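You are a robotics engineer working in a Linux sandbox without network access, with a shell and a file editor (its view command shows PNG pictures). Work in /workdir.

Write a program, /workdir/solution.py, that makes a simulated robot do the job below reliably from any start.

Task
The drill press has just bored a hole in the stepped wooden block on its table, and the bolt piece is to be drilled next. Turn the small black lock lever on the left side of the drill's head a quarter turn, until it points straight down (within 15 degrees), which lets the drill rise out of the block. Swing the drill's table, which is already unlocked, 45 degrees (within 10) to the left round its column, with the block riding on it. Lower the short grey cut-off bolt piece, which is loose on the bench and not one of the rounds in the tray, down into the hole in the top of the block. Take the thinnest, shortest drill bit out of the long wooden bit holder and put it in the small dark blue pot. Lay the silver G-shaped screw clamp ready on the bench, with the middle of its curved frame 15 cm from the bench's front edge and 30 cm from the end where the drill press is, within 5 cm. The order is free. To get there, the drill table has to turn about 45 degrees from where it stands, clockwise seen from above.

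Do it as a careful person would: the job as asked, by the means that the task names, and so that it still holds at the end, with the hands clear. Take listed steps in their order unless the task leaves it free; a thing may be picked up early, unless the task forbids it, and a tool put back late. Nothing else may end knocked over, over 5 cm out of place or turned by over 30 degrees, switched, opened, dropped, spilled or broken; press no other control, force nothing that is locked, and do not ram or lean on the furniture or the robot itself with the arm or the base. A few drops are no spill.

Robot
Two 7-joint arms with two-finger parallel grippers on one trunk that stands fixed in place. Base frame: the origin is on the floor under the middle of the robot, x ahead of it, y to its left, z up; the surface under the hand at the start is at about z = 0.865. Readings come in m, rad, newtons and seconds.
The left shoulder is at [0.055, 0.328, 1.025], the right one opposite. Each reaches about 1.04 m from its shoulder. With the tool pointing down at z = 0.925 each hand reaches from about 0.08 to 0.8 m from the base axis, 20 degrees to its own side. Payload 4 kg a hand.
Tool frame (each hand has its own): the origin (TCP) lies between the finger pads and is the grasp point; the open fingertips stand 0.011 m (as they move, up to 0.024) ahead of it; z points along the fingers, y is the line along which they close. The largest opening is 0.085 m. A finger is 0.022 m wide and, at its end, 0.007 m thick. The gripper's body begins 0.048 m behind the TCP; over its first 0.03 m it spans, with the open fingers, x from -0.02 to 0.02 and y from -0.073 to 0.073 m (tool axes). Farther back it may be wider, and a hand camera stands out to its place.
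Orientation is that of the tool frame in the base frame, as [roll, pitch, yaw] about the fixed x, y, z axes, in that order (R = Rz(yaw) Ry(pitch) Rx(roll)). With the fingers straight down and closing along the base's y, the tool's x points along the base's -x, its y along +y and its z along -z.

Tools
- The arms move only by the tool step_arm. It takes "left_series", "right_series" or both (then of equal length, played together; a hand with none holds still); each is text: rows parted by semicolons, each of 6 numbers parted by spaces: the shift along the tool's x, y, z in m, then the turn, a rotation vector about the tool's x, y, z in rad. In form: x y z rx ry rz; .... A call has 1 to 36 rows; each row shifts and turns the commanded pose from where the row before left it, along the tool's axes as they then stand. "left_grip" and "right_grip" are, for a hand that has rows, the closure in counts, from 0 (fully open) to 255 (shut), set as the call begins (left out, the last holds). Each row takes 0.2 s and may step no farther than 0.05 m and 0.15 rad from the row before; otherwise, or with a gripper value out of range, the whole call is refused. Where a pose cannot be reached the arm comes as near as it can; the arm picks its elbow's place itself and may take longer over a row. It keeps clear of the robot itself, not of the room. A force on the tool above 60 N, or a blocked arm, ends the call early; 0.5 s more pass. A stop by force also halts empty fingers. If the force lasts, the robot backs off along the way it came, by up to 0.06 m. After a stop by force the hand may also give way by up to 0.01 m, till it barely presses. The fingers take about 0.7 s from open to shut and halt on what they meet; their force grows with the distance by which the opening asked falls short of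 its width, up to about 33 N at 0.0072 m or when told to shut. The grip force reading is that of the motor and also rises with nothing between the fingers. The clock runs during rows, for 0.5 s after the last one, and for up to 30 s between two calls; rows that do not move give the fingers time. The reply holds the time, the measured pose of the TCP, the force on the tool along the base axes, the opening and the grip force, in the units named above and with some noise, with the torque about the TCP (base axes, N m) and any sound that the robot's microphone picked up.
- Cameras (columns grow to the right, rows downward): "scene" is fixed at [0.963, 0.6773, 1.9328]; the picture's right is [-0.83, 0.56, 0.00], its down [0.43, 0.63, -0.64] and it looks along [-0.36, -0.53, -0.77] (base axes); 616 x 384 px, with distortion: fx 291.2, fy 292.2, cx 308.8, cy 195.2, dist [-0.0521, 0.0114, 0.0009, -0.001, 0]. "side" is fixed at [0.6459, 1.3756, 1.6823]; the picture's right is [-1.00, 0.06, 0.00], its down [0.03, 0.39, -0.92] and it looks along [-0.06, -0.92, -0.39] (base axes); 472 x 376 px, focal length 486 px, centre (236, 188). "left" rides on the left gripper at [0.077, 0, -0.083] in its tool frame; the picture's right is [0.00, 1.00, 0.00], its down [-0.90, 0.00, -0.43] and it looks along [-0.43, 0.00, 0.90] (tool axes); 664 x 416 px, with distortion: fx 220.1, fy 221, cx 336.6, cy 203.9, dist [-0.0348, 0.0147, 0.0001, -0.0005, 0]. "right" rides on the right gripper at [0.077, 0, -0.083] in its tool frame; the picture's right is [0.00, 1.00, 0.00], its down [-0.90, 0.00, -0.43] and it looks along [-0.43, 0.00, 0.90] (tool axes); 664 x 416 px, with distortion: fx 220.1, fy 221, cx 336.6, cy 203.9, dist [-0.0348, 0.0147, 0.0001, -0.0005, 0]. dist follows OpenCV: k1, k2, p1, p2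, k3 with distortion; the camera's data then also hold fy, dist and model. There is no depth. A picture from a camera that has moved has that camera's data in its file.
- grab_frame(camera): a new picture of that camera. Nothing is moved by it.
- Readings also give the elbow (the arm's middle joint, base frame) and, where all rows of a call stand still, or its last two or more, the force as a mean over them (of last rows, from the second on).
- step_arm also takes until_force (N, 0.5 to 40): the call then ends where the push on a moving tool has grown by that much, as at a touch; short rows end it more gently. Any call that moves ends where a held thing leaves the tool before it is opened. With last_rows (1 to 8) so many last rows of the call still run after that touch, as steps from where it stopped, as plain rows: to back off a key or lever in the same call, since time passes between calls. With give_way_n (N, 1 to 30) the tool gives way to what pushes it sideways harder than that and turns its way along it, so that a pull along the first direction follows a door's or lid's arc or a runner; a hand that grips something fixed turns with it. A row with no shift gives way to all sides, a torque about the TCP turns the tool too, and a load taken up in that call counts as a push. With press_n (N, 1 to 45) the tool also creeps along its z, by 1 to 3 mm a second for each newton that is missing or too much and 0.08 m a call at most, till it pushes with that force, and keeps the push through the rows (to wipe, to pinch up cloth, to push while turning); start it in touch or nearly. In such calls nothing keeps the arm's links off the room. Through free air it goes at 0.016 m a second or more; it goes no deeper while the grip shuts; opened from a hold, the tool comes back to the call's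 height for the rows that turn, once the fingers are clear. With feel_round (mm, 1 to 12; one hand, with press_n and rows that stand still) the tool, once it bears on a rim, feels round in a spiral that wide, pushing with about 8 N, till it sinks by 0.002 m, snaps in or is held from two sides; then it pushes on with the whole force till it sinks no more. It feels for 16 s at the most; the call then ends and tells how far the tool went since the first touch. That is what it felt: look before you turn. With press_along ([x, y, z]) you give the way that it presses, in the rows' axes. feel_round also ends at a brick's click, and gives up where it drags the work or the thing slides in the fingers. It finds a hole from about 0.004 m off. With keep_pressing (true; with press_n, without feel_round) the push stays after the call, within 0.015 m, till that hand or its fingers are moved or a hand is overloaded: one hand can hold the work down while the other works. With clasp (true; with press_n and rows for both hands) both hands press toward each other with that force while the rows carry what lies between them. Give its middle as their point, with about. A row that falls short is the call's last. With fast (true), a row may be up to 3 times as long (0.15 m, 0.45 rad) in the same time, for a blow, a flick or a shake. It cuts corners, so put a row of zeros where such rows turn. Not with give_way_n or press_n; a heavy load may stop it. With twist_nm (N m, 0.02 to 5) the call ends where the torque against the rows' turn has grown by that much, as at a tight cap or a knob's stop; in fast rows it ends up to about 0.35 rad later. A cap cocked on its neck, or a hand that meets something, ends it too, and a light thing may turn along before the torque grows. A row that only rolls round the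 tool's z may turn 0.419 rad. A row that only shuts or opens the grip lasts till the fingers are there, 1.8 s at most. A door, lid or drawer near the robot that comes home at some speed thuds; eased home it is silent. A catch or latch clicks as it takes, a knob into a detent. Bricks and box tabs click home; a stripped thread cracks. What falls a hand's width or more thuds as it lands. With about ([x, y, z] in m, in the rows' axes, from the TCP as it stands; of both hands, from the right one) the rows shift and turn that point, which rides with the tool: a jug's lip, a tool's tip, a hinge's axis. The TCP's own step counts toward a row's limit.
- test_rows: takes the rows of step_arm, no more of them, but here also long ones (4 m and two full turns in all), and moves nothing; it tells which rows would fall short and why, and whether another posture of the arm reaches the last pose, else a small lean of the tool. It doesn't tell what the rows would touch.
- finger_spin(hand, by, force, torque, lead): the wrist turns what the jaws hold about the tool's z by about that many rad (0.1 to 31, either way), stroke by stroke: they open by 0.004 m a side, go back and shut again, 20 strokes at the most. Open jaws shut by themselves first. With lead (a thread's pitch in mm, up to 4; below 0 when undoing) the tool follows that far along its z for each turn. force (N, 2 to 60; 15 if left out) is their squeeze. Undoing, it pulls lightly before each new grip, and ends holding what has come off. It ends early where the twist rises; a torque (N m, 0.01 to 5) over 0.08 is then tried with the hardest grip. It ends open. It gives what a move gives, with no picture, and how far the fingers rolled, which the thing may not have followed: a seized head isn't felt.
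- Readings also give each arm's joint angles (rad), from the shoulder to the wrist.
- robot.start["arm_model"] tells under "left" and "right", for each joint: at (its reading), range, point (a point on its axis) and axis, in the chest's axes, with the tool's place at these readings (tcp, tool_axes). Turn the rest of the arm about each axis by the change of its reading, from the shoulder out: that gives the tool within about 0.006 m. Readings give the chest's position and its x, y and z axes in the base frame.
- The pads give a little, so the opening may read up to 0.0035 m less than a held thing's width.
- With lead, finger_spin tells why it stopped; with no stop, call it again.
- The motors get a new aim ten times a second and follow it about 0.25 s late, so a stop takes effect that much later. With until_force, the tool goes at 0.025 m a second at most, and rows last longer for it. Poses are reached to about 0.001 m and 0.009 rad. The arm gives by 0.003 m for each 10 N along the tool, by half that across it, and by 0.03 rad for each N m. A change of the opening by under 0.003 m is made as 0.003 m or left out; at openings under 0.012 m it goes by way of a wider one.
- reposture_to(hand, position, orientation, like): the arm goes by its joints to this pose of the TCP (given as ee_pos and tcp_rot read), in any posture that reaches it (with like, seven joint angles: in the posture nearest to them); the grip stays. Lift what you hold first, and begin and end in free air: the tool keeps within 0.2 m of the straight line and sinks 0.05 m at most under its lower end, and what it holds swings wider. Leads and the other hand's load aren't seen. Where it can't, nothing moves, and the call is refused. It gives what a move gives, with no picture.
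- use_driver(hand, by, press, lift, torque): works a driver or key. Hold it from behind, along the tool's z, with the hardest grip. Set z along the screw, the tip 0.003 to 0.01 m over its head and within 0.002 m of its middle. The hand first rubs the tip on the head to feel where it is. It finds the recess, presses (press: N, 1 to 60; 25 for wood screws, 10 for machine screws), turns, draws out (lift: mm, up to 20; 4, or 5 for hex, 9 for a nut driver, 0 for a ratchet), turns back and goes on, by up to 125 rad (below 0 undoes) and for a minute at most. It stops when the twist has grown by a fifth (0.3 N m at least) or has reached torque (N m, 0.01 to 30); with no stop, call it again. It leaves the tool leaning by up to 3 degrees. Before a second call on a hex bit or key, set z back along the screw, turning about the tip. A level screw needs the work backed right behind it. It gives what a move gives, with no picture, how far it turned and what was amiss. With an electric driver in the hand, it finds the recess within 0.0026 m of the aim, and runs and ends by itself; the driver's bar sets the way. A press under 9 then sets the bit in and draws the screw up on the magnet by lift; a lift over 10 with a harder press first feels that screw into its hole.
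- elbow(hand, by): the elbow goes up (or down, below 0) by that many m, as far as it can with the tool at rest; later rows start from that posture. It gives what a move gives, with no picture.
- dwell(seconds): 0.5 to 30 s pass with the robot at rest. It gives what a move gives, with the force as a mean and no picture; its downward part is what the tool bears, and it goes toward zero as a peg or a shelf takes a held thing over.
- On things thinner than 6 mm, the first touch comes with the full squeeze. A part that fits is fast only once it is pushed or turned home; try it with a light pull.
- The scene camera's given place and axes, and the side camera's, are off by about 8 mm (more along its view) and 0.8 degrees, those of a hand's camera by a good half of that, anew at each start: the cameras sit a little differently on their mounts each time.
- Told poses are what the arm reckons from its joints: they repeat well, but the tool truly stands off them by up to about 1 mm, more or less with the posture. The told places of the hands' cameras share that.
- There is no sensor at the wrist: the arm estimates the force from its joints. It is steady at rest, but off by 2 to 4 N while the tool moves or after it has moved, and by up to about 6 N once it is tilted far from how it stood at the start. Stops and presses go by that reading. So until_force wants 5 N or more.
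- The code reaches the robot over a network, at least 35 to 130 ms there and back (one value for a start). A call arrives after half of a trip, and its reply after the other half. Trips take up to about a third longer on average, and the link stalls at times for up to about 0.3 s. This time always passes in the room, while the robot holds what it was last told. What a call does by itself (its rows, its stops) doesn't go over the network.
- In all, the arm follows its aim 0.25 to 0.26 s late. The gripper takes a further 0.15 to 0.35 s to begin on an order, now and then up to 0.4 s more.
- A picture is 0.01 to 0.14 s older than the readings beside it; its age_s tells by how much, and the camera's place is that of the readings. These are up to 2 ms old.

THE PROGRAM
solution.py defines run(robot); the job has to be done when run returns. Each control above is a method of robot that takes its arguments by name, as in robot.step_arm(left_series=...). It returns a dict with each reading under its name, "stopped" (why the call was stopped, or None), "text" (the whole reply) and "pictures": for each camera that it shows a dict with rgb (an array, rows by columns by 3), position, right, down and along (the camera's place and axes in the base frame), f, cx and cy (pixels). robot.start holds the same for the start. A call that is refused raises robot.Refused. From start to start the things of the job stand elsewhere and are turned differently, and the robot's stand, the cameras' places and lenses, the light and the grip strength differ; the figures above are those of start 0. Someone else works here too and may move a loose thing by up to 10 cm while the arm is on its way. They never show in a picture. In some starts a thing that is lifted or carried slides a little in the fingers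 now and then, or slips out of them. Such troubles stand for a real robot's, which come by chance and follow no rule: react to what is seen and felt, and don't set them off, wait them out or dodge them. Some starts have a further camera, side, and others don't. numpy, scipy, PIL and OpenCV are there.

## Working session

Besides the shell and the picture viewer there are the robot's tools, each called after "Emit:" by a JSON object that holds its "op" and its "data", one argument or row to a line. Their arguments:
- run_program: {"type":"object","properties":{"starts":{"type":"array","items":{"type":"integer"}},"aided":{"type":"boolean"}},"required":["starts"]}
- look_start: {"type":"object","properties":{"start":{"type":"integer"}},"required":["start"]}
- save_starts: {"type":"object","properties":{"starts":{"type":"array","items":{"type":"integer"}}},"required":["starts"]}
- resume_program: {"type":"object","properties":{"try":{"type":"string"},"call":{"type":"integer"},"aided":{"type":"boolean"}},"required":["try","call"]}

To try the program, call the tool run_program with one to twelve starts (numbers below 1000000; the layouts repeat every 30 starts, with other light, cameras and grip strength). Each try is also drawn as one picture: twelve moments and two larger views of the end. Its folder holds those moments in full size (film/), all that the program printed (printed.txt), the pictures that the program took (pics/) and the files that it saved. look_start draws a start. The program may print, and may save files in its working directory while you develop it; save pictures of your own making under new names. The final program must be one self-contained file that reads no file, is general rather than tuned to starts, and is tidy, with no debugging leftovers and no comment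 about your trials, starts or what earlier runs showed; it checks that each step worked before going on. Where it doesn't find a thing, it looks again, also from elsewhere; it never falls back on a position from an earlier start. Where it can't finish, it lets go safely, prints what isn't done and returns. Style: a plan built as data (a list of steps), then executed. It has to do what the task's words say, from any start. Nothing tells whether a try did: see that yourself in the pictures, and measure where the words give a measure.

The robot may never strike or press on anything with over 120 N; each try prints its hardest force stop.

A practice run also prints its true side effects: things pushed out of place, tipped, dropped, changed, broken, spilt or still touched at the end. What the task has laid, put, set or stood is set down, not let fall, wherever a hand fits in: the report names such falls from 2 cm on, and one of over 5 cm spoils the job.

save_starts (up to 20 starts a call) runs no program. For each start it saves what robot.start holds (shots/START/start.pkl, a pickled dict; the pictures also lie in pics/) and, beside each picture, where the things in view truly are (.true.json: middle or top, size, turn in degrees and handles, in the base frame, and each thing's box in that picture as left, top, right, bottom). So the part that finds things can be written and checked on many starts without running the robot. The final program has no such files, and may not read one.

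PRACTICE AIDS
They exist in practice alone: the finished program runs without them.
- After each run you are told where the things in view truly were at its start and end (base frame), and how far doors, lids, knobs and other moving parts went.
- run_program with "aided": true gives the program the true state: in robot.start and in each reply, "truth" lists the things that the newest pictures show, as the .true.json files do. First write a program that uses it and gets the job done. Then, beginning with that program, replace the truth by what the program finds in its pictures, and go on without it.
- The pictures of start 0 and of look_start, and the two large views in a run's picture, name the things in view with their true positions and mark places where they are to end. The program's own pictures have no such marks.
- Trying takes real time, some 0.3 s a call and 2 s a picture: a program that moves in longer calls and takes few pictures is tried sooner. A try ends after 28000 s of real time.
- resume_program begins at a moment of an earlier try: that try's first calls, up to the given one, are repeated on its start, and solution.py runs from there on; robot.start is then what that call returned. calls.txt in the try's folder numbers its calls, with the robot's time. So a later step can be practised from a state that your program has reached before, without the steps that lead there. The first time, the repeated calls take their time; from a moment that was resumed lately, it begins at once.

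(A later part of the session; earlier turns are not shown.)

```bash
cd /workdir && cat p5_things.py p6_job.py
```

```text
# ---------------------------------------------------------------- the things on the bench

# The bench's frame stands at its front corner by the drill, with x toward the wall and y along its front edge.
BENCH_SIZE = (0.9, 1.44)
BENCH = Kind([("bright_wood", 2, rectangle((0.003, 0.003), (0.015, 0.6), 0, 0.006)),
              ("bright_wood", -2, rectangle((-0.015, 0.003), (-0.003, 0.6), 0, 0.006)),
              ("bright_wood", 2, rectangle((0.003, 0.003), (0.3, 0.015), 0, 0.006)),
              ("bright_wood", -2, rectangle((0.003, -0.015), (0.3, -0.003), 0, 0.006))],
             None, 0.6, 0, 0.005, range(-20, 21, 2))


def bench_room(frame):
    depth, length = BENCH_SIZE
    return {"bench": [Solid(frame, (0, 0, -1), (depth, length, 0))],
            "clutter": [Solid(frame, (0, 0, -1), (depth, length, 0.035))],
            "wall": [Solid(frame, (depth, -2, -1), (2, 3, 2)), Solid(frame, (depth - 0.14, 0.85, 0), (2, 3, 0.6))]}


def drill_foot(frame):
    """The base plate and the column, in a frame at the column's foot that is turned like the bench's."""
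    return [Solid(frame, (-0.235, -0.087, 0), (0.056, 0.087, 0.031), 0.02), rod(frame, 0.023, 0, 0.4)]


def drill_table(frame):
    """The table, in a frame at the column's foot that turns with it."""
    return [Solid(frame, (-0.216, -0.082, 0.111), (-0.047, 0.082, 0.122))]


def drill_head(frame):
    """The head, its belt cover, spring cap and lever hub, and the column, in a frame at the lock lever's pivot."""
    return [Solid(frame, (-0.046, -0.105, -0.007), (0.184, -0.021, 0.085), 0.008),
            Solid(frame, (-0.045, -0.126, 0.091), (0.334, 0.0, 0.146), 0.038),
            rod(frame.moved((0.049, 0, 0.028), 90, 90), 0.023, -0.019, -0.005),
            rod(frame.moved(yaw=90, lean=90), 0.0075, -0.018, 0.009),
            rod(frame.moved(COLUMN_FROM_LEVER), 0.023, 0.2, 0.385)]


def drill_fittings(frame):
    """The buttons, cover knob, feed handles, motor, chuck and drill, in the head's frame."""
    return [Solid(frame, (-0.062, -0.105, -0.007), (0, -0.028, 0.09)), Solid(frame, (0.095, 0, 0.11), (0.125, 0.03, 0.145)),
            Solid(frame, (-0.085, -0.195, -0.13), (0.18, -0.105, 0.19)), rod(frame.moved((0.272, -0.063, 0)), 0.06, -0.08, 0.09),
            rod(frame.moved(QUILL_FROM_LEVER), 0.022, -0.15, 0), rod(frame.moved(QUILL_FROM_LEVER), 0.005, -0.22, 0)]


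def lock_lever(frame, angle):
    """The lever, in the head's frame, when it is turned down from level by this angle."""
    along = frame.moved(yaw=180, lean=90 + angle)
    return [rod(along, 0.007, 0.028, 0.06), rod(along, 0.0035, 0.006, 0.028)]


def block(frame):
    """The stepped block, in a frame at the mouth of its hole."""
    return [Solid(frame, (-0.025, -0.079, -0.046), (0.025, 0.092, -0.024)),
            Solid(frame, (-0.025, -0.029, -0.024), (0.025, 0.032, 0))]


COLUMN_FROM_LEVER = np.array([0.142, -0.063, -0.405])
QUILL_FROM_LEVER = np.array([0.012, -0.063, 0])
BLOCK_TOP = 0.168
HOLE = [("dark", 1, np.vstack([circle(0.0015, 0, 6), circle(0.0037, 0)])), ("dark", -1, circle(0.0066, 0, 24))]
DRILL = Kind([("steel", 1.5, rectangle((-0.225, -0.06), (0.045, 0.07), 0.015, 0.01)),
              ("steel", 2.5, stroke([(-0.227, -0.06), (-0.227, 0.074), (0.04, 0.078)], 0.015)),
              ("steel", -3, stroke([(-0.252, -0.07), (-0.252, 0.102), (0.04, 0.102)], 0.015)),
              ("steel", -1, stroke([(-0.265, -0.07), (-0.265, 0.115), (0.04, 0.115)], 0.015))],
             lambda frame: drill_foot(frame) + drill_table(frame), 0.6, 0.25, 0.006, range(-30, 31, 3))

# The holder's frame stands under its thinnest bit. Its row of bits runs along -y: slot, width and length.
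BITS = ((0, 0.003, 0.061), (1, 0.004, 0.075), (2, 0.005, 0.086), (3, 0.006, 0.093), (4, 0.007, 0.109),
        (5, 0.008, 0.117), (7, 0.010, 0.133), (8, 0.011, 0.142))
BIT_FOOT, BIT_SPACING = 0.008, 0.034


def holder(frame):
    return [Solid(frame, (-0.027, -0.297, 0), (0.027, 0.025, 0.031))] + [
        rod(frame.moved((0, -BIT_SPACING * slot, BIT_FOOT)), width / 2, 0.023, length) for slot, width, length in BITS[1:]]


HOLDER = Kind([("red", 3, rectangle((-0.025, -0.29), (0.025, 0.02), 0.015, 0.005)),
               ("red", -2, stroke([(0.045, 0.04), (0.045, -0.312), (-0.045, -0.312), (-0.045, 0.04), (0.045, 0.04)], 0.015)),
               ("red", -0.5, rectangle((-0.02, 0.033), (0.02, 0.05), 0.015)),
               ("red", -0.5, rectangle((-0.02, -0.322), (0.02, -0.305), 0.015))],
              lambda frame: holder(frame)[:1], 0.4, 0.2, 0.006, range(-90, 90, 5))

POT_RADIUS, POT_HEIGHT, POT_FLOOR = 0.026, 0.05, 0.007
POT = Kind([("steel", 3, np.vstack([circle(0.008, 0.05, 6), circle(0.019, 0.05)])), ("blue", -1.5, circle(0.015, 0.05)),
            ("steel", -3, circle(0.04, 0.035, 24)), ("blue", -1.5, circle(0.045, 0.025)), ("blue", 2, circle(0.024, 0.005))],
           lambda frame: [rod(frame, POT_RADIUS, 0, POT_HEIGHT)], 0.3, 0.4, 0.004)

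BOLT_RADIUS, BOLT_LENGTH = 0.00475, 0.027
BOLT = Kind([("steel", 3, circle(0.002, BOLT_LENGTH, 6)), ("steel", -2, circle(0.010, BOLT_LENGTH)),
             ("steel", -1, circle(0.018, BOLT_LENGTH)), ("steel", -1, circle(0.012, 0))],
            lambda frame: [rod(frame, BOLT_RADIUS, 0, BOLT_LENGTH)], 0.75, 0.35, 0.002)

# The clamp's frame stands in the middle of its G, with x toward the spine and the screw's handle toward -y.
CLAMP_BOW = [(-0.04, -0.067), (-0.02, -0.069), (0.015, -0.072), (0.034, -0.06), (0.039, -0.03),
             (0.039, 0.03), (0.034, 0.06), (0.015, 0.072), (-0.02, 0.069), (-0.04, 0.065)]
CLAMP_SCREW = [(-0.037, -0.01), (-0.037, -0.15)]
CLAMP = Kind([("steel", 1.5, stroke(CLAMP_BOW, 0.016)), ("steel", 1, stroke(CLAMP_SCREW, 0.016)),
              ("steel", 1, stroke([(0.029, -0.055), (0.029, 0.055), (0.046, 0.04), (0.046, -0.04)], 0.016)),
              ("steel", -1.5, stroke([(-0.02, -0.051), (0.018, -0.051), (0.018, 0.051), (-0.04, 0.051)], 0.016)),
              ("steel", -1.5, stroke([(-0.02, -0.088), (0.025, -0.088), (0.058, -0.05), (0.058, 0.05), (0.025, 0.088),
                                      (-0.04, 0.086)], 0.016)),
              ("steel", -0.5, stroke([(-0.05, -0.09), (-0.05, -0.135), (-0.024, -0.135), (-0.024, -0.09)], 0.016))],
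             None, 0.6, 0, 0.004, range(-180, 180, 5))


def clamp(frame):
    return [Solid(frame, (-0.048, -0.08, 0), (0.05, 0.08, 0.025), 0.015), Solid(frame, (-0.045, -0.16, 0), (-0.03, 0, 0.02)),
            Solid(frame, (-0.078, -0.156, 0), (0.003, -0.144, 0.02))]


# ---------------------------------------------------------------- the job

TABLE_TURN = 45.0
CLAMP_GOAL = (0.15, 0.30, 0.0)
SURVEY = {"left": (((0.42, 0.65, 0), 0.45, 0, 75), ((0.25, 0.45, 0), 0.33, -30, 85), ((0.62, 0.42, 0), 0.38, -20, 60),
                   ((0.62, 0.70, 0), 0.36, 5, 60)),
          "right": (((0.28, 0.25, 0), 0.40, 15, 75), ((0.22, 0.42, 0), 0.33, 45, 80), ((0.47, 0.14, 0.05), 0.34, -35, 55))}
SHAPES = {"drill": lambda frame: drill_foot(frame) + [rod(frame, 0.04, 0, 0.16)],
          "table": lambda frame: drill_table(frame) + [Solid(frame, (-0.14, -0.03, 0.085), (0.09, 0.03, 0.12))],
          "head": lambda frame: drill_head(frame) + drill_fittings(frame), "block": block, "holder": holder,
          "bit": lambda frame: [rod(frame, BITS[0][1] / 2, 0, BITS[0][2])],
          "pot": POT.solids, "bolt": BOLT.solids, "clamp": clamp}
LEVER_LIMITS = dict(opening=0.036, touch=("lever",))
KINDS = {"holder": HOLDER, "pot": POT, "bolt": BOLT, "clamp": CLAMP}


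@dataclass
class Hold:
    """How a slim thing sits in the fingers: its lower end and the way to that end, in the tool's axes."""
    tip: np.ndarray
    axis: np.ndarray

    def pose(self, point, azimuth, tilt=0.0):
        """The tool's pose that has the lower end at this point and the thing upright, but for the tilt."""
        axes = aim(azimuth, np.degrees(np.arctan2(self.axis[2], -self.axis[0])) + tilt)
        return point - axes @ self.tip, axes

    def balls(self, length, radius):
        return np.array([[*(self.tip - along * self.axis), radius] for along in np.arange(radius, length, 0.008)])


def upright_hold(pad, height, pitch):
    """The hold on an upright thing whose axis passes through this point of the pads at this height over its foot."""
    axis = -UP @ aim(0, pitch)
    return Hold(np.array(pad) + height * axis, axis)


def backed(pose, distance):
    return pose[0] - distance * pose[1][:, 2], pose[1]


def raised(pose, height):
    return pose[0] + height * UP, pose[1]


class Job:
    """What is known of the things on the bench, and the steps of the job."""

    def __init__(self, robot):
        self.cell = Cell(robot)
        self.at = {}
        self.surveys = []
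        self.lever_angle = 0.0
        self.table_start = 0.0

    def note(self, name, frame):
        """Keep where a thing is, so that the arms stay clear of it."""
        self.at[name] = frame
        self.cell.room[name] = SHAPES[name](frame)

    def solids(self, *names):
        return [solid for name in names for solid in self.cell.room.get(name, ())]

    # ------------------------------------------------------------ looking

    def find_bench(self):
        shots = [arm.look() for arm in self.cell.arms.values()]
        for y in (-0.45, -0.2, None):
            surplus, bench = BENCH.candidates(shots, np.array([0.3, -0.4, BENCH_HEIGHT]), (0.2, 0.45), 1)[0]
            if surplus > 0:
                break
            if y is None:
                raise Trouble("the bench's corner is not to be seen")
            self.cell.room["bench"] = [Solid(Frame(np.zeros(3)), (0.2, -2, 0), (2, 2, BENCH_HEIGHT + 0.1)),
                                       Solid(Frame(np.zeros(3)), (0.5, -2, 0), (2, 2, 2))]
            shots.append(self.cell.arms["right"].observe(vantages(np.array([0.25, y, BENCH_HEIGHT]), 0.45, 90, 85)))
        self.at["bench"], self.surveys = bench, shots
        self.cell.room.update(bench_room(bench), head=[Solid(bench, (0.32, -0.1, 0), (0.9, 0.25, 0.6))],
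                              holder=[Solid(bench, (0.6, 0.4, 0), (0.9, 1.0, 0.15))])

    def survey(self):
        """Look the bench over with both hands, and note the drill and the loose things."""
        bench = self.at["bench"]
        for hand, views in SURVEY.items():
            arm = self.cell.use(self.cell.arms[hand])
            self.surveys += [arm.observe(vantages(bench.to_base(target), *view)) for target, *view in views]
        bench = self.at["bench"] = fit(self.surveys, bench, (0.005, 0.005, 0, 1), pattern=BENCH.pattern)[1]
        self.cell.room.update(bench_room(bench))
        surplus, drill = DRILL.candidates(self.surveys, bench.to_base((0.55, 0.15, 0)), (0.25, 0.2), 2, bench.yaw)[0]
        if surplus < 0:
            raise Trouble("the drill press is not to be seen")
        self.note("drill", drill)
        self.note_head(drill)
        self.note("table", drill)
        self.note("block", drill.moved(QUILL_FROM_LEVER - COLUMN_FROM_LEVER).moved((0, 0, BLOCK_TOP - 0.405)))
        for name in KINDS:
            self.note(name, self.sightings(name, self.surveys, *self.whole_bench())[0][1])

    def whole_bench(self):
        half = np.array(BENCH_SIZE) / 2
        return self.at["bench"].to_base((*half, 0)), half

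    def note_head(self, frame):
        """Note the head by a frame at the column's foot that is turned like it."""
        self.note("head", frame.moved(-COLUMN_FROM_LEVER))
        self.cell.room["lever"] = lock_lever(self.at["head"], self.lever_angle)

    def sightings(self, name, shots, middle, reach):
        """Where a loose thing may be, the likeliest first; no place on or in another thing counts."""
        found = KINDS[name].candidates(shots, at_height(middle, BENCH_HEIGHT), reach, 8 if np.max(reach) > 0.05 else 1)
        others = self.solids("drill", "wall", *(other for other in KINDS if other != name and other in self.at))
        free = [pair for pair in found if all(solid.distance(pair[1].origin + 0.01 * UP) > 0.004 for solid in others)]
        return free or [(-1.0, found[0][1])]

    def views_of(self, arm, target, distance=0.27):
        azimuth = bearing(target - arm.shoulder)
        return [arm.observe(vantages(target, distance, azimuth + aside, 68)) for aside in (22, -22)]

    def seek(self, name, arm=None):
        """Find a loose thing from close by: where it last was, else wherever new pictures of the bench suggest."""
        for places in (lambda: [self.at[name]], lambda: self.suggestions(name)):
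            for frame in places():
                target = at_height(frame.origin, BENCH_HEIGHT + 0.02)
                looker = arm or self.cell.choose((vantages(target, 0.27, 0, 68), {}))
                surplus, frame = self.sightings(name, self.views_of(looker, target), target, 0.14)[0]
                if surplus > 0:
                    return self.note(name, frame)
        raise Trouble(f"the {name} is not to be seen")

    def suggestions(self, name):
        return [frame for _, frame in self.sightings(name, self.surveys, *self.whole_bench())[:3]]

    def close_in(self, arm, name, ways_for, move, **limits):
        """Go to the start of a way to a loose thing, till the thing is seen to be still there; give that way."""
        for _ in range(5):
            planned = self.at[name]
            way = move(ways_for(planned), **limits)
            surplus, frame = self.sightings(name, [arm.look()], planned.origin, 0.012)[0]
            if surplus > 0 and abs(wrap(frame.yaw - planned.yaw)) < 5:
                self.note(name, frame)
                return Way([(place + frame.origin - planned.origin, axes) for place, axes in way.poses], note=way.note)
            self.seek(name, arm)
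        raise Trouble(f"the {name} does not stay where it was seen")

    # ------------------------------------------------------------ the lock lever

    def lever_pose(self, angle, fingers, side):
        """The pose, with the fingers along this line, that holds the lever's handle at this angle below level."""
        along = self.at["head"].moved(yaw=180, lean=90 + angle)
        closing = side * unit(np.cross(along.axes[:, 2], fingers))
        return backed((along.to_base((0, 0, 0.046)), np.stack([np.cross(closing, fingers), closing, fingers], 1)), 0.012)

    def lever_ways(self):
        ways = []
        for slant, pitch, side in product((0, 12, 24, 36), (0, 12, -12), (1, -1)):
            grasp = aim(self.at["head"].yaw - 90 + slant, pitch)[:, 2], side
            poses = [self.lever_pose(angle, *grasp) for angle in np.linspace(self.lever_angle, 95, 5)]
            ways.append(Way([backed(poses[0], 0.06), *poses, backed(poses[-1], 0.05)], (slant + abs(pitch)) / 25, grasp))
        return ways

    def see_head(self):
        """Measure the head's place, the lever's angle and the chuck's height; give the arm that looked."""
        target = self.at["head"].to_base((0, -0.01, -0.02))
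        views = [vantages(target, distance, self.at["head"].yaw + azimuth, pitch, 0.5)
< truncated lines 278-298 >
...ange(4 * (0.009 < arm.grip(0) < 0.02)):
            x, _, z = self.at["head"].to_local(arm.place + 0.012 * arm.axes[:, 2])
            self.lever_angle = np.degrees(np.arctan2(-z, -x))
            if self.lever_angle > 85:
                break
            poses = [self.lever_pose(angle, *way.note) for angle in np.linspace(self.lever_angle, 95, 8)[1:]]
            stopped = arm.glide(*poses, pace=0.012, contact=True)["stopped"]
            lag = np.zeros(3) if stopped else lag + poses[-1][0] - arm.place
        arm.shift(-lag, contact=True)
        arm.grip(0.036)
        self.note_head(self.at["head"].moved(COLUMN_FROM_LEVER))
        arm.glide(backed((arm.place, arm.axes), 0.06), contact=True)

    def lever_is_down(self):
        self.see_head()
        return self.lever_angle >= 82 and self.collar > -0.07

    # ------------------------------------------------------------ the table

    def table_angle(self):
        return self.at["drill"].yaw - self.at["table"].yaw

    def turn_table(self, angle):
        """Note the table at this angle, with the block riding on it."""
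        old, new = self.at["table"], self.at["drill"].moved(yaw=-angle)
        riding = self.at["block"]
        self.note("block", new.moved(old.to_local(riding.origin), riding.yaw - old.yaw))
        self.note("table", new)

    def see_table(self, arm):
        """Measure the table's angle and the place of the block on it."""
        target = self.at["block"].origin
        azimuth = self.at["table"].yaw / 2 - 30
        shots = [arm.observe(vantages(target, distance, azimuth + aside, pitch, 0.6))
                 for distance, aside, pitch in ((0.24, 10, 50), (0.17, -10, 72))]
        drill, screens = self.at["drill"], self.solids("head")
        self.turn_table(max(np.arange(-6, 66, 1.0), key=lambda a: sharpness(shots, drill_table(drill.moved(yaw=-a)), screens)))
        frame = self.at["block"]
        for spread in (0.008, 0.002):
            score, frame = fit(shots, frame, (spread, spread, 0, 400 * spread), block(frame), screens=screens)
        if score < 0.35:
            raise Trouble("the block is not to be made out on the table")
        self.note("block", frame)
        return shots

    def push_ways(self, goal):
        """Ways to push the table's edge round with shut fingers."""
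        start, drill = self.table_angle(), self.at["drill"]
        side, ways = (-1 if goal > start else 1), []
        for slant, follow, pitch in product((15, 0, 30, -15), (0.8, 0.4), (35, 50)):
            poses = []
            for angle in np.linspace(start + 5 * side, goal, 8):
                axes = aim(drill.yaw - start - side * slant - follow * (angle - start), pitch)
                poses.append(backed((drill.moved(yaw=-angle).to_base((-0.198, 0.094 * side, 0.116)), axes), 0.016))
            ways.append(Way([backed(poses[0], 0.07), *poses], abs(slant - 15) / 30 + (0.8 - follow), side))
        return ways

    def push_table(self, goal):
        limits = dict(opening=0, touch=("table",))
        arm = self.cell.choose((self.push_ways(goal), limits))
        arm.grip(0)
        way = arm.reach(self.push_ways(goal), **limits)
        arm.glide(way.poses[1])
        arm.glide(*way.poses[2:], pace=0.005, until_force=40, contact=True)
        self.turn_table(goal)
        arm.shift(0.012 * way.note * self.at["table"].axes[:, 1], contact=True)
        arm.glide(backed((arm.place, arm.axes), 0.07))
        arm.grip(FULL_OPENING)
        self.see_table(arm)

    def measure_table(self):
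        self.see_table(self.cell.choose((vantages(self.at["block"].origin, 0.2, -35, 60), {})))
        self.table_start = self.table_angle()

    def swing_table(self):
        self.push_table(self.table_start + TABLE_TURN)

    def table_is_swung(self):
        return abs(self.table_angle() - self.table_start - TABLE_TURN) < 5

    # ------------------------------------------------------------ taking and setting down

    def take(self, arm, name, width):
        """Shut the fingers on a thing that is about this wide."""
        if not 0.6 * width < arm.grip(0) + 0.001 < 1.3 * width + 0.002:
            arm.grip(width + 0.02)
            arm.glide(backed((arm.place, arm.axes), 0.06))
            raise Trouble(f"the fingers missed the {name}")
        del self.cell.room[name]

    def let_go(self, arm, opening):
        arm.grip(opening)
        arm.load = np.zeros((0, 4))
        arm.shift(0.03 * UP, contact=True)

    def bare_spots(self, near):
        """Places near by where the bench is bare, the nearest first."""
        spots = lattice(near - 0.3, near + 0.3, 0.03, BENCH_HEIGHT).reshape(-1, 3)
        around = spots[:, None] + np.vstack([circle(0.015, 0, 6), circle(0.04, 0)])
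        good = evidence(self.surveys, "wood", around).mean(1) > 0.85
        good &= self.at["bench"].to_local(spots)[:, :2].min(1) > 0.12
        for solid in self.solids("drill", "wall", "holder", "pot", "clamp"):
            good &= solid.distance(spots) > 0.07
        good &= norm((spots - self.at["drill"].origin)[:, :2]) > 0.3
        return sorted(spots[good], key=lambda spot: norm(spot - near))

    # ------------------------------------------------------------ the bolt piece

    def bolt_ways(self, frame):
        ways = []
        for azimuth, pitch in product(range(-165, 181, 15), (50, 62)):
            grasp = upright_hold((-0.009, 0, 0.0215), 0.0175, pitch).pose(frame.origin, azimuth)
            ways.append(Way([backed(grasp, 0.07), grasp, raised(grasp, 0.03)],
                            abs(wrap(azimuth + 35)) / 120 + (pitch - 50) / 20))
        return ways

    def hole_ways(self, hold):
        mouth = self.at["block"].origin
        return [Way([hold.pose(mouth + 0.025 * UP - 0.03 * heading(azimuth), azimuth), hold.pose(mouth + 0.004 * UP, azimuth),
                     hold.pose(mouth - 0.013 * UP, azimuth)], note=azimuth) for azimuth in range(-165, 181, 15)]

    def pick_bolt(self, *later):
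        limits = dict(opening=0.035, touch=("bolt", "bench", "clutter"))
        arm = self.cell.choose((self.bolt_ways(self.at["bolt"]), limits), *later)
        arm.grip(0.035)
        way = self.close_in(arm, "bolt", self.bolt_ways, arm.reach, **limits)
        arm.glide(way.poses[1], pace=0.012)
        surplus, frame = self.sightings("bolt", [arm.look()], self.at["bolt"].origin, 0.006)[0]
        if surplus < -0.15:
            arm.glide(way.poses[0])
            raise Trouble("the bolt is not between the fingers")
        hold = Hold((frame.origin - arm.place) @ arm.axes * (1, 0, 1), -UP @ arm.axes)
        self.take(arm, "bolt", 2 * BOLT_RADIUS)
        arm.load = hold.balls(BOLT_LENGTH, BOLT_RADIUS)
        arm.shift(0.05 * UP, pace=0.015)
        return arm, hold

    def bolt_is_clear(self):
        """Whether the bolt can be taken with the table swung."""
        angle = self.table_angle()
        self.turn_table(self.table_start + TABLE_TURN)
        limits = dict(opening=0.035, touch=("bolt", "bench", "clutter"), margin=0.012, alone=True)
        clear = self.cell.arms["right"].rank(self.bolt_ways(self.at["bolt"]), **limits)
        self.turn_table(angle)
        return bool(clear)

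    def clear_bolt(self):
        """Stand the bolt where the swung table will not cover it."""
        arm, hold = self.pick_bolt()
        azimuth = bearing(arm.axes[:, 2])
        ways = [Way([hold.pose(spot + 0.05 * UP, azimuth + aside), hold.pose(spot - 0.001 * UP, azimuth + aside)],
                    0.1 * k + abs(aside) / 60, spot)
                for k, spot in enumerate(self.bare_spots(self.at["bolt"].origin)[:8]) for aside in (0, -30, 30)]
        way = arm.carry(ways, touch=("bench", "clutter"))
        arm.glide(raised(way.poses[1], 0.008), pace=0.012)
        arm.glide(way.poses[1], pace=0.001, until_force=5, contact=True)
        self.let_go(arm, 0.035)
        self.note("bolt", Frame(way.note))
        arm.shift(0.04 * UP)

    def insert_bolt(self):
        usual = upright_hold((-0.009, 0, 0.0215), 0.0175, 50)
        arm, hold = self.pick_bolt((self.hole_ways(usual), dict(opening=0.025, touch=("block",))))
        for _ in range(3):
            azimuth = arm.carry(self.hole_ways(hold), touch=("block",)).note
            shots, frame = [arm.look()], self.at["block"]
            frame = fit(shots, frame, (0.003, 0.003, 0, 1), block(frame), HOLE)[1]
            self.note("block", frame)
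            arm.glide(hold.pose(frame.origin + 0.005 * UP, azimuth), pace=0.01)
            arm.glide(hold.pose(frame.origin - 0.012 * UP, azimuth), pace=0.002, until_force=6, contact=True)
            if (frame.origin - arm.place - arm.axes @ hold.tip)[2] < 0.008:
                arm.step([np.zeros(6)] * 3, press_n=8, feel_round=2, press_along=(-UP @ arm.axes).tolist())
            if (frame.origin - arm.place - arm.axes @ hold.tip)[2] > 0.007:
                self.let_go(arm, 0.025)
                arm.glide(backed((arm.place, arm.axes), 0.04))
                return
            arm.shift(0.025 * UP, contact=True)
        raise Trouble("the bolt does not go into the hole")

    def bolt_is_in(self):
        arm = next(arm for arm in self.cell.arms.values() if arm not in self.cell.parked)
        arm.grip(FULL_OPENING)
        self.see_table(arm)
        return True

    # ------------------------------------------------------------ the drill bit

    def see_holder(self, arm):
        """Measure the holder, and tell its thin end from the other by the bits that stand in it."""
        target = self.at["holder"].to_base((0, -0.136, 0.04))
        azimuth = bearing(target - arm.shoulder)
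        shots = [arm.observe(vantages(target, 0.26, azimuth + aside, 48, 0.6)) for aside in (20, -20)]
        frame = self.sightings("holder", shots, self.at["holder"].origin, 0.3)[0][1]
        fits = [fit(shots, end, (0.003, 0.003, 0, 1), holder(end)) for end in (frame, frame.moved((0, -0.272, 0), 180))]
        score, frame = max(fits, key=lambda pair: pair[0])
        if score < 0.22:
            raise Trouble("the bit holder is not to be made out")
        self.note("holder", frame)
        self.note("bit", frame.moved((0, 0, BIT_FOOT)))

    def bit_ways(self, frame):
        hold = upright_hold((-0.002, 0, 0.014), 0.05, 42)
        grasps = [(hold.pose(frame.origin, azimuth), azimuth) for azimuth in frame.yaw + np.arange(-180, 180, 10)]
        return [Way([backed(grasp, 0.06), grasp, raised(grasp, 0.05)], note=hold) for grasp, _ in grasps]

    def pot_ways(self, hold, frame):
        foot = frame.origin + (POT_FLOOR + 0.006) * UP
        ways = []
        for azimuth, tilt in product(range(-90, 91, 15), (0, -12, 12, -22)):
            inside = hold.pose(foot - 0.025 * np.sin(np.radians(tilt)) * heading(azimuth), azimuth, tilt)
            above = raised(inside, POT_HEIGHT + 0.005)
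            ways.append(Way([(above[0] - 0.045 * heading(azimuth) + 0.01 * UP, above[1]), above, inside], abs(tilt) / 25))
        return ways

    def move_bit(self):
        arm = self.cell.choose((vantages(self.at["holder"].origin, 0.22, 0, 50), {}))
        arm.grip(FULL_OPENING)
        self.seek("pot", arm)
        self.see_holder(arm)
        arm.grip(0.022)
        way = arm.reach(self.bit_ways(self.at["bit"]), opening=0.022, touch=("bit", "clutter"))
        planned = self.at["bit"]
        shots = [arm.look()]
        score, frame = fit(shots, planned, (0.0015, 0.0015, 0, 0), [rod(planned, 0.0015, 0.023, 0.061)] + self.solids("holder"))
        self.note("bit", frame)
        hold = way.note
        arm.glide((way.poses[1][0] + frame.origin - planned.origin, way.poses[1][1]), pace=0.01)
        arm.look()
        self.take(arm, "bit", 0.003)
        arm.look()
        arm.shift(0.04 * UP, pace=0.005)
        arm.load = hold.balls(0.061, 0.003)
        arm.shift(0.03 * UP)
        arm.look()
        way = self.close_in(arm, "pot", lambda frame: self.pot_ways(hold, frame), arm.carry, touch=("pot", "bench", "clutter"))
        arm.glide(way.poses[1], pace=0.015)
        arm.glide(way.poses[2], pace=0.005, until_force=6, contact=True)
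        arm.look()
        self.let_go(arm, 0.016)
        arm.shift(0.05 * UP)
        arm.grip(FULL_OPENING)
        self.views_of(arm, self.at["pot"].origin + 0.03 * UP, 0.18)

    # ------------------------------------------------------------ the clamp

    def clamp_ways(self, frame):
        ways = []
        for side, pitch in product((90, -90), (90, 75, 60)):
            axes = aim(frame.yaw + side, pitch)
            grasp = backed((frame.to_base((0.038, -0.02, 0.004 + 0.011 * np.cos(np.radians(pitch)))), axes), 0.023)
            ways.append(Way([backed(grasp, 0.11), grasp, raised(grasp, 0.04)], (90 - pitch) / 40))
        return ways

    def clamp_target(self, yaw):
        return Frame(self.at["bench"].to_base(CLAMP_GOAL), yaw).moved((-0.012, 0, 0))

    def move_clamp(self):
        limits = dict(opening=0.05, touch=("clamp", "bench", "clutter"))
        frame = self.at["clamp"]
        arm = self.cell.choose((self.clamp_ways(frame), limits), (self.clamp_ways(self.clamp_target(frame.yaw)), limits))
        arm.grip(0.05)
        way = self.close_in(arm, "clamp", self.clamp_ways, arm.reach, **limits)
        arm.glide(way.poses[1], pace=0.015)
        frame, place, axes = self.at["clamp"], arm.place, arm.axes
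        self.take(arm, "clamp", 0.021)
        outline = frame.to_base(np.vstack([stroke(CLAMP_BOW, 0.012, 0.025), stroke(CLAMP_SCREW, 0.012, 0.025)]))
        arm.load = np.c_[(outline - place) @ axes, np.full(len(outline), 0.012)]
        arm.shift(0.045 * UP, pace=0.01)
        arm.look()
        ways = []
        for aside in (0, 20, -20, 45, -45, 70, -70):
            target = self.clamp_target(frame.yaw + aside)
            down = target.to_base(frame.to_local(place)), about_up(aside) @ axes
            ways.append(Way([raised(down, 0.045), down], abs(aside) / 30, target))
        way = arm.carry(ways, touch=("bench", "clutter"))
        arm.glide(raised(way.poses[1], 0.008), pace=0.01, contact=True)
        arm.glide(raised(way.poses[1], -0.001), pace=0.002, until_force=10, contact=True)
        self.let_go(arm, 0.05)
        self.note("clamp", way.note)
        arm.shift(0.05 * UP)
        arm.grip(FULL_OPENING)
        self.seek("clamp", arm)

    def clamp_is_laid(self):
        return norm(self.at["clamp"].origin - self.clamp_target(self.at["clamp"].yaw).origin) < 0.02

    def clear_hands(self):
        for arm in self.cell.arms.values():
            self.cell.park(arm)


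def collar_height(shot, head):
    """Height of the chuck's black collar over the lever's pivot."""
    axis = head.to_base(QUILL_FROM_LEVER)
    toward = unit(at_height(shot.place - axis, 0))
    heights = np.arange(-0.115, -0.045, 0.001)
    face = 0.02 * heading(bearing(toward) + np.linspace(-45, 45, 9))
    light = np.median(shot.sample(shot.light, axis + heights[:, None, None] * UP + face)[0], 1)
    return float(heights[ndimage.uniform_filter1d(light, 15).argmin()])
```

```bash
cd /workdir && cat p3_cam.py p4_fit.py dv.py tr.py mont.py
```

```text
# ---------------------------------------------------------------- pictures

class Mount:
    """How a hand camera truly sits (a shift and a turn in its own axes), and how it shows the bench's wood."""

    def __init__(self):
        self.error = np.zeros(6)
        self.wood = None
        self.shots, self.matches = [], []

    def add(self, shot):
        """Keep a shot, and correct the camera's place by the grain that it shares with earlier ones."""
        if self.wood is None:
            self.wood = wood_tint(shot)
        if len(self.matches) < 40:
            partners = sorted(self.shots, key=lambda old: norm(old.place - shot.place))
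            for old in [old for old in partners if norm(old.place - shot.place) > 0.03][:4]:
                pixels = match_on_bench(old, shot)
                if len(pixels[0]) >= 8:
                    self.matches.append((old, shot, *pixels))
            if self.matches and self.matches[-1][1] is shot:
                self.calibrate()
        self.shots.append(shot)

    def calibrate(self):
        def misfit(values):
            self.error, z = values[:6], BENCH_HEIGHT + values[6]
            gaps = [(a.on_level(u, z) - b.on_level(v, z))[:, :2].ravel() for a, b, u, v in self.matches]
            return np.r_[np.concatenate(gaps) / 0.001, values / ([0.003] * 3 + [0.005] * 3 + [0.0002])]

        self.error = least_squares(misfit, np.r_[self.error, 0], loss="soft_l1", x_scale=0.001).x[:6]


class Shot:
    """A hand camera's picture, with the camera's lens and place."""

    def __init__(self, picture, mount, tool, opening, blockers=()):
        self.rgb = np.asarray(picture["rgb"], np.float32)
        self.mount, self.tool, self.opening, self.blockers = mount, tool, opening, blockers
        self.told_place = np.array(picture["position"], float)
        told = np.stack([picture["right"], picture["down"], picture["along"]], 1)
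        self.told_axes = Rotation.from_matrix(told).as_matrix()
        self.focal = np.array([picture["f"], picture.get("fy", picture["f"])], float)
        self.centre = np.array([picture["cx"], picture["cy"]], float)
        self.lens = np.array(picture.get("dist", np.zeros(5)), float)

    place = property(lambda self: self.told_place + self.told_axes @ self.mount.error[:3])
    axes = property(lambda self: self.told_axes @ turn(self.mount.error[3:]))

    def distort(self, flat):
        k1, k2, p1, p2, k3 = self.lens
        x, y = flat[..., 0], flat[..., 1]
        r2 = x * x + y * y
        radial = 1 + r2 * (k1 + r2 * (k2 + r2 * k3))
        return np.stack([x * radial + 2 * p1 * x * y + p2 * (r2 + 2 * x * x),
                         y * radial + 2 * p2 * x * y + p1 * (r2 + 2 * y * y)], -1)

    def project(self, points):
        """Pixels (column, row) of points; far outside the picture for points behind the camera."""
        local = (np.asarray(points, float) - self.place) @ self.axes
        flat = np.where(local[..., 2:] > 0.005, local[..., :2] / np.maximum(local[..., 2:], 0.005), 3.0)
        return self.distort(np.clip(flat, -3, 3)) * self.focal + self.centre

    def rays(self, pixels):
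        target = (np.asarray(pixels, float) - self.centre) / self.focal
        flat = target
        for _ in range(8):
            flat = flat + target - self.distort(flat)
        return unit(np.concatenate([flat, np.ones_like(flat[..., :1])], -1)) @ self.axes.T

    def on_level(self, pixels, z):
        """Where the rays through these pixels meet the level z."""
        rays = self.rays(pixels)
        return self.place + rays * ((z - self.place[2]) / np.minimum(rays[..., 2:], -1e-3))

    def from_tool(self, points):
        return self.tool[0] + np.asarray(points, float) @ self.tool[1].T

    @cached_property
    def free(self):
        """1 where the hand's own parts and the other arm leave the view free, else 0."""
        half, tip = self.opening / 2, fingertip_reach(self.opening)
        parts = [corners((-0.0115, 0.0115), (half - 0.0005, half + 0.008), (tip + 0.001, tip - 0.04)),
                 corners((-0.01, 0.01), (half + 0.004, half + 0.015), (tip - 0.005, tip - 0.045)),
                 np.vstack([corners((-0.02, 0.02), (half, half + 0.03), (tip - 0.042,)),
                            corners((-0.02, 0.024), (0.004 + 0.3 * half, 0.078), (-0.066,))]),
                 corners((-0.03, 0.04), (0, 0.03), (-0.068, -0.075))]
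        mask = np.ones(self.rgb.shape[:2], np.float32)
        for part, side in product(parts, (1, -1)):
            pixels = self.project(self.from_tool(part * [1, side, 1]))
            cv2.fillConvexPoly(mask, cv2.convexHull(np.round(pixels).astype(np.int32)), 0)
        for centre, radius in self.blockers:
            if (centre - self.place) @ self.axes[:, 2] > radius + 0.01:
                pixels = self.project(centre + radius * unit(corners(*[(-2, -1, 1, 2)] * 3)))
                cv2.fillConvexPoly(mask, cv2.convexHull(np.round(pixels).astype(np.int32)), 0)
        return cv2.erode(mask, np.ones((3, 3)), borderValue=0)

    @cached_property
    def light(self):
        """Logarithm of the brightness."""
        return np.log(self.rgb.mean(2) + 8)

    @cached_property
    def tint(self):
        """Logarithms of red to green and of green to blue, less those of the bench's wood."""
        colour = np.log(cv2.GaussianBlur(self.rgb, (0, 0), 0.6) + 4)
        return colour[..., :2] - colour[..., 1:] - self.mount.wood

    @cached_property
    def grey(self):
        """0 for the colour of the bench's wood, near 1 for things without colour, more for blue."""
        return -self.tint.sum(2) / (0.75 * self.mount.wood.sum())

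    steel = cached_property(lambda self: np.clip((self.grey - 0.2) / 0.5, 0, 1))
    blue = cached_property(lambda self: np.clip((self.grey - 1.25) / 0.3, 0, 1))
    red = cached_property(lambda self: np.clip((self.tint[..., 0] - 0.04) / 0.08, 0, 1) * (self.light > 3.3))

    @cached_property
    def wood(self):
        """How much a pixel looks like the bare bench, from 0 to 1."""
        off = np.hypot(self.tint[..., 0] / 0.16, np.minimum(self.tint[..., 1], 0) / 0.24)
        return np.exp(-off ** 4) * np.clip((self.light - 3.3) / 0.5, 0, 1)

    @cached_property
    def bright_wood(self):
        """Like wood, but without the bench's shaded sides."""
        usual = np.median(self.light[self.wood > 0.9]) if self.wood.max() > 0.9 else 0.0
        return self.wood * np.clip((self.light - usual + 0.8) / 0.3, 0, 1).astype(np.float32)

    @cached_property
    def dark(self):
        """How much darker a small spot is than all that surrounds it, from 0 to 1."""
        disc = cv2.getStructuringElement(cv2.MORPH_ELLIPSE, (27, 27))
        return np.clip(cv2.morphologyEx(cv2.GaussianBlur(self.light, (0, 0), 1), cv2.MORPH_BLACKHAT, disc) / 0.9, 0, 1)

    @cached_property
    def edges(self):
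        """Products xx, xy, yy of the slopes of brightness and tint."""
        layers = cv2.GaussianBlur(np.dstack([self.light, 0.8 * self.tint * np.clip(self.light - 3, 0, 1)[..., None]]),
                                  (0, 0), 0.7)
        x, y = (cv2.Scharr(layers, -1, *order, scale=1 / 32) for order in ((1, 0), (0, 1)))
        return np.dstack([(x * x).sum(2), (x * y).sum(2), (y * y).sum(2)])

    def sample(self, image, points):
        """The image's values where these points show, and whether they are in view."""
        pixels = self.project(points).astype(np.float32)
        shape, count = pixels.shape[:-1], pixels.size // 2
        pixels = np.resize(pixels, (count // 1024 + 1, 1024, 2))
        values, seen = (cv2.remap(layer, pixels, None, cv2.INTER_LINEAR) for layer in (image, self.free))
        return (values.reshape(-1, *image.shape[2:])[:count].reshape(shape + image.shape[2:]),
                (seen.ravel()[:count] > 0.99).reshape(shape))


def wood_tint(shot):
    """The most common tint among the bright, warm pixels of a picture of the bench."""
    colour = np.log(cv2.GaussianBlur(shot.rgb, (0, 0), 1.5) + 4)
    tint = (colour[..., :2] - colour[..., 1:])[(shot.free > 0) & (colour[..., 0] > 4.2)]
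    warm = tint[tint.sum(1) > 0.5]
    if len(warm) < 2000:
        raise Trouble("a hand's camera shows no wooden bench")
    return np.median(warm, 0).astype(np.float32)


def match_on_bench(first, second):
    """Pixel pairs at which two shots show the same spot of the bench's grain."""
    spacing, z = 0.0015, BENCH_HEIGHT
    middle = (first.place + second.place) / 2
    points = lattice(middle - (0.3, 0.5, 0), middle + (0.55, 0.5, 0), spacing, z)
    images, usable = [], np.ones(points.shape[:2], bool)
    for shot in (first, second):
        light, seen = shot.sample(shot.light, points)
        detail = cv2.GaussianBlur(light, (0, 0), 1.3) - cv2.GaussianBlur(light, (0, 0), 7)
        images.append(np.clip(128 + 900 * detail, 0, 255).astype(np.uint8))
        steep = (shot.place[2] - z) / norm(points - shot.place) > 0.5
        usable &= cv2.blur((seen & steep & (shot.sample(shot.wood, points)[0] > 0.3)).astype(np.float32), (45, 45)) > 0.96
    spots = cv2.goodFeaturesToTrack(images[0], 150, 0.01, 14, mask=usable.astype(np.uint8), blockSize=15)
    if spots is None:
        return np.zeros((0, 2)), np.zeros((0, 2))
    moved = cv2.calcOpticalFlowPyrLK(*images, spots, None, winSize=(29, 29), maxLevel=2)[0]
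    spots, moved = spots[:, 0], moved[:, 0]
    alike = np.array([cv2.matchTemplate(cv2.getRectSubPix(images[0], (29, 29), a), cv2.getRectSubPix(images[1], (29, 29), b),
                                        cv2.TM_CCOEFF_NORMED)[0, 0] for a, b in zip(spots, moved)]) > 0.7
    return tuple(shot.project(points[0, 0] + spacing * np.c_[at[alike, ::-1], np.zeros(alike.sum())])
                 for shot, at in ((first, spots), (second, moved)))


# ---------------------------------------------------------------- finding shapes in pictures
#
# A pattern tells how a thing looks. It is a list of (layer, weight, points): the points, given in the
# thing's frame, show where that layer of a Shot is 1 if the weight is positive, and 0 if it is negative.

def evidence(shots, layer, points):
    """From 1 where all the shots show the layer at these points to -1 where none does; near shots count more."""
    total, weights = 0.0, 0.0
    for shot in shots:
        values, seen = shot.sample(getattr(shot, layer), points)
        weight = seen * np.minimum(0.16 / ((points - shot.place) ** 2).sum(-1), 2)
        total, weights = total + weight * (2 * values - 1), weights + weight
    return total / np.maximum(weights, 0.5)


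def search(shots, pattern, middle, reach, spacing, yaws=(0.0,), count=1):
    """The best places for a pattern within reach (in x and y) of the middle, as pairs of score and frame."""
    half = int(max(norm(points[:, :2]).max() for _, _, points in pattern) / spacing) + 2
    margin = np.array(reach) + half * spacing
    ground = lattice(middle[:2] - margin, middle[:2] + margin, spacing, middle[2])
    whole = sum(abs(weight) for _, weight, _ in pattern)
    levels = {}
    for layer, weight, points in pattern:
        for z in set(points[:, 2]):
            levels.setdefault((layer, z), []).append((weight / whole / len(points), points[points[:, 2] == z]))
    scores = np.zeros((len(yaws), *ground.shape[:2]), np.float32)
    for (layer, z), parts in levels.items():
        image = evidence(shots, layer, ground + z * UP).astype(np.float32)
        for score, yaw in zip(scores, yaws):
            kernel = np.zeros((2 * half + 1, 2 * half + 1), np.float32)
            for weight, points in parts:
                cells = np.round(points @ about_up(yaw).T / spacing).astype(int) + half
                np.add.at(kernel, (cells[:, 0], cells[:, 1]), weight)
            score += cv2.filter2D(image, -1, kernel, borderType=cv2.BORDER_CONSTANT)
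    scores, ground = scores[:, half:-half, half:-half], ground[half:-half, half:-half]
    best = scores.max(0)
    peaks = np.argwhere(best == ndimage.maximum_filter(best, int(0.03 / spacing)))
    peaks = sorted(map(tuple, peaks), key=lambda at: -best[at])[:count]
    return [(float(best[at]), Frame(ground[at], float(yaws[scores[:, at[0], at[1]].argmax()]))) for at in peaks]


def visible_edges(shot, solids, screens=()):
    """Points on the solids' edges that nothing hides from this shot, and the normals of those edges in it."""
    points, directions = (np.vstack(part) for part in zip(*(solid.outline(shot.place) for solid in solids)))
    sight = points[:, None] + unit(shot.place - points)[:, None] * np.geomspace(0.003, 0.3, 24)[:, None]
    hidden = norm(sight - points[:, None]) < norm(shot.place - points)[:, None]
    hidden &= np.min([solid.distance(sight) for solid in (*solids, *screens)], 0) < -0.001
    shown = ~hidden.any(1) & shot.sample(shot.light, points)[1]
    along = shot.project(points[shown] + 1e-4 * directions[shown]) - shot.project(points[shown])
    return points[shown], unit(along[:, ::-1] * [1, -1] + 1e-9)


def edge_strength(shot, points, normals):
    """How clearly an edge with these normals runs through each of the points, from 0 to 1."""
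    products = shot.sample(shot.edges, points)[0]
    x, y = normals.T
    slope = np.sqrt(np.maximum((products * np.c_[x * x - y * y, 4 * x * y, y * y - x * x]).sum(-1), 0))
    return slope / (slope + 0.08)


def climb(score, spread, rounds=10, count=120):
    """The change, of about this spread in each part, that scores best, and its score."""
    random, best, spread = np.random.default_rng(0), np.zeros(len(spread)), np.array(spread, float)
    for done in range(rounds):
        trials = best + spread * random.normal(size=(count * (1 if done else 4), len(spread)))
        trials[0] = best
        values = score(trials)
        elite = trials[np.argsort(-values)[:8]]
        best, spread = elite[0], 0.3 * spread + 0.6 * np.sqrt(((elite - elite[0]) ** 2).mean(0))
    return best, float(values.max())


def fit(shots, frame, spread, solids=(), pattern=(), screens=()):
    """Shift and turn a frame till the edges of the solids on it, and its pattern, match the shots.

    The spread tells how far off x, y, z and yaw may be. Gives the score, 1 at most, and the new frame.
    """
    views = [(shot, *visible_edges(shot, solids, screens)) for shot in shots] if solids else []
    whole = sum(abs(weight) for _, weight, _ in pattern) + bool(solids)

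    def score(changes):
        turns = np.swapaxes(turn(np.radians(changes[:, 3:]) * UP), 1, 2)

        def carry(points):
            return (points - frame.origin) @ turns + frame.origin + changes[:, None, :3]

        total = np.zeros(len(changes))
        for shot, points, normals in views:
            total += edge_strength(shot, carry(points), normals).sum(1) / max(sum(len(view[1]) for view in views), 10)
        for layer, weight, points in pattern:
            total += weight * evidence(shots, layer, carry(frame.to_base(points))).mean(1)
        return total / whole

    change, value = climb(score, spread)
    return value, Frame(frame.origin + change[:3], frame.yaw + change[3], frame.lean)


def sharpness(shots, solids, screens=()):
    """How well the edges of solids show in the shots, from 0 to 1."""
    strengths = [edge_strength(shot, *visible_edges(shot, solids, screens)) for shot in shots]
    return float(np.concatenate(strengths).sum() / max(sum(map(len, strengths)), 10))


@dataclass
class Kind:
    """How to know a thing: its pattern, its solids in a frame, and the least scores that these must reach."""
    pattern: list
    solids: object
    least_pattern: float
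    least_edges: float
    spacing: float
    yaws: tuple = (0.0,)

    def candidates(self, shots, middle, reach, count=4, yaw=0.0):
        """The likeliest frames within reach of the middle, each with how far it passes the least scores."""
        found = []
        yaws = yaw + np.array(self.yaws)
        spread = (self.spacing, self.spacing, 0, 2.0 * (len(yaws) > 1))
        for _, frame in search(shots, self.pattern, middle, np.broadcast_to(reach, 2), self.spacing, yaws, count):
            score, frame = fit(shots, frame, spread, pattern=self.pattern)
            surplus = [score - self.least_pattern]
            if self.solids:
                edges, frame = fit(shots, frame, spread, self.solids(frame))
                surplus.append(edges - self.least_edges)
            found.append((min(surplus) + 0.1 * sum(surplus), frame))
        return sorted(found, key=lambda pair: -pair[0])
import json,pickle,sys,time,os,glob
import numpy as np
for f in sorted(glob.glob('/workdir/p[0-9]_*.py')): exec(compile(open(f).read(),f,'exec'))
np.set_printoptions(precision=4,suppress=True,linewidth=200)
from mont import mont
def load(run,cal='saved'):
    mounts={h:Mount() for h in HANDS}; out=[]
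    with open(glob.glob(f'/workdir/runs/{run}*/shots.pkl')[0],'rb') as f:
        while True:
            try: r=pickle.load(f)
            except EOFError: break
            h,p,pl,ax,op=r[:5]
            s=Shot(p,mounts[h],(pl,ax),op,r[5] if len(r)>5 else ()); s.hand=h; out.append(s)
            if len(r)>5: s.truth,s.tag,s.err=r[6:9]
            if cal=='fit': mounts[h].add(s)
            else:
                if mounts[h].wood is None: mounts[h].wood=wood_tint(s)
                if len(r)>5: mounts[h].error=s.err
    return out
def bgr(s,k=1):
    im=np.clip(s.rgb if hasattr(s,'rgb') else s,0,255).astype(np.uint8)
    im=np.ascontiguousarray(im[...,::-1]) if im.ndim==3 else cv2.cvtColor(im,cv2.COLOR_GRAY2BGR)
    return cv2.resize(im,None,fx=k,fy=k,interpolation=cv2.INTER_CUBIC) if k!=1 else im
def poly(im,s,pts,k=1,col=(0,255,0),closed=False):
    pts=np.array(pts,float)
    if closed: pts=np.vstack([pts,pts[:1]])
    P=np.concatenate([np.linspace(a,b,8) for a,b in zip(pts,pts[1:])]); u=s.project(P)
    if np.abs(u).max()<1100: cv2.polylines(im,[np.round(((u+.5)*k-.5)*16).astype(np.int32)],False,col,1,cv2.LINE_AA,4)
def wire(im,s,so,k=1,col=(0,255,0)):
    l,h,r=np.array(so.low),np.array(so.high),so.rounding; ring=[]
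    for (cx,cy),a0 in zip([(h[0]-r,h[1]-r),(l[0]+r,h[1]-r),(l[0]+r,l[1]+r),(h[0]-r,l[1]+r)],(0,90,180,270)):
        ring+=[np.array([cx,cy,0])+r*heading(a0+a) for a in((0,30,60,90) if r else (0,))]
    ring=np.array(ring)
    for z in(l[2],h[2]): poly(im,s,so.frame.to_base(ring+[0,0,z]),k,col,True)
    for p in ring[::max(1,len(ring)//4)]: poly(im,s,so.frame.to_base([p+[0,0,l[2]],p+[0,0,h[2]]]),k,col)
def mark(im,s,p,k=1,col=(0,0,255),r=4):
    for u in np.atleast_2d(s.project(p)):
        if np.abs(u).max()<2000: cv2.circle(im,tuple(np.round(((u+.5)*k-.5)*16).astype(int).tolist()),int(r*16),col,1,cv2.LINE_AA,4)
def tri(obs):
    A=np.zeros((3,3));b=np.zeros(3)
    for s,u in obs:
        r=s.rays(u); M=np.eye(3)-np.outer(r,r); A+=M; b+=M@s.place
    p=np.linalg.solve(A,b); return p,[float(norm(s.project(p)-u).round(1)) for s,u in obs]
def loadpics(run,hand,mount=None,opening=0.085):
    mount=mount or Mount(); out=[]
    for f in sorted(glob.glob(f'/workdir/runs/{run}*/pics/*_{hand}.png')):
        p=json.load(open(f[:-3]+'json')); p['rgb']=cv2.imread(f)[...,::-1]; s=Shot(p,mount,None,opening); s.name=os.path.basename(f)[:3]; s.hand=hand
        t=np.radians(25.5); M=np.array([[0,1,0],[-np.cos(t),0,-np.sin(t)],[-np.sin(t),0,np.cos(t)]]); R=s.told_axes@M
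        s.tool=(s.told_place-R@CAMERA_PLACE,R); out.append(s)
    return out

def post(foot,r,h): return rod(Frame(np.array(foot,float)),r,0,h)
def dots(im,s,pts,k=1,col=(0,255,0)):
    for u in s.project(pts):
        if np.abs(u).max()<2000: cv2.circle(im,tuple(np.round(((u+.5)*k-.5)*16).astype(int).tolist()),8,col,-1,cv2.LINE_AA,4)
def crop(im,s,p,k,w,h=None):
    h=h or w; u=(s.project(p)+.5)*k; return cv2.getRectSubPix(im,(int(w*k),int(h*k)),(float(u[0]),float(u[1])))
def escore(shots,solids,screens=()):
    t=0;n=0
    for s in shots:
        try: p,nm=visible_edges(s,solids,screens)
        except Exception: continue
        if not len(p): continue
        pr=s.sample(s.edges,p)[0]; x,y=nm.T; ac=(pr*np.c_[x*x,2*x*y,y*y]).sum(1); sl=np.sqrt(np.maximum(2*ac-pr[:,0]-pr[:,2],0)); t+=(sl/(sl+.08)).sum(); n+=len(p)
    return t/max(n,1)
def dims(sets,x,make,steps=(0.002,0.001,0.0005),rng=3):
    x=np.array(x,float)
    f=lambda x: np.mean([escore(sh,*make(F,x)) for sh,F in sets])
    for st in steps:
        for i in range(len(x)):
            c=[x+np.eye(len(x))[i]*st*k for k in range(-rng,rng+1)]; v=[f(y) for y in c]; x=c[int(np.argmax(v))]
    return x,max(v)
def shift_of(n):
    import tr; return np.array(tr.truth(n%30)['workbench']['top'])-[0.65,0.54,0.865]
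def draw(s,solids,k=2,screens=()):
    im=bgr(s,k); dots(im,s,visible_edges(s,solids,screens)[0],k); return im
import json,glob,pickle,numpy as np
def truth(s):
    out={}
    for f in sorted(glob.glob(f'shots/{s}/pics/*.true.json')):
        for t in json.load(open(f))['things']:
            out.setdefault(t['name'],t)
    return out
def start(s): return pickle.load(open(f'shots/{s}/start.pkl','rb'))
import sys,cv2,numpy as np
def mont(files,cols,out,scale=1.0,labels=None):
    ims=[cv2.imread(f) if isinstance(f,str) else f for f in files]
    ims=[cv2.resize(i,None,fx=scale,fy=scale,interpolation=cv2.INTER_CUBIC if scale>1 else cv2.INTER_AREA) if scale!=1 else i.copy() for i in ims]
    h=max(i.shape[0] for i in ims); w=max(i.shape[1] for i in ims)
    rows=(len(ims)+cols-1)//cols
    M=np.zeros((rows*h,cols*w,3),np.uint8)
    for k,i in enumerate(ims):
        lab=labels[k] if labels else (files[k][-32:] if isinstance(files[k],str) else '')
        cv2.putText(i,str(lab),(3,12),cv2.FONT_HERSHEY_SIMPLEX,0.4,(0,255,255),1)
        M[k//cols*h:k//cols*h+i.shape[0],k%cols*w:k%cols*w+i.shape[1]]=i
    cv2.imwrite(out,M)
if __name__=='__main__':
    mont(sys.argv[4:],int(sys.argv[2]),sys.argv[1],float(sys.argv[3]))
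```

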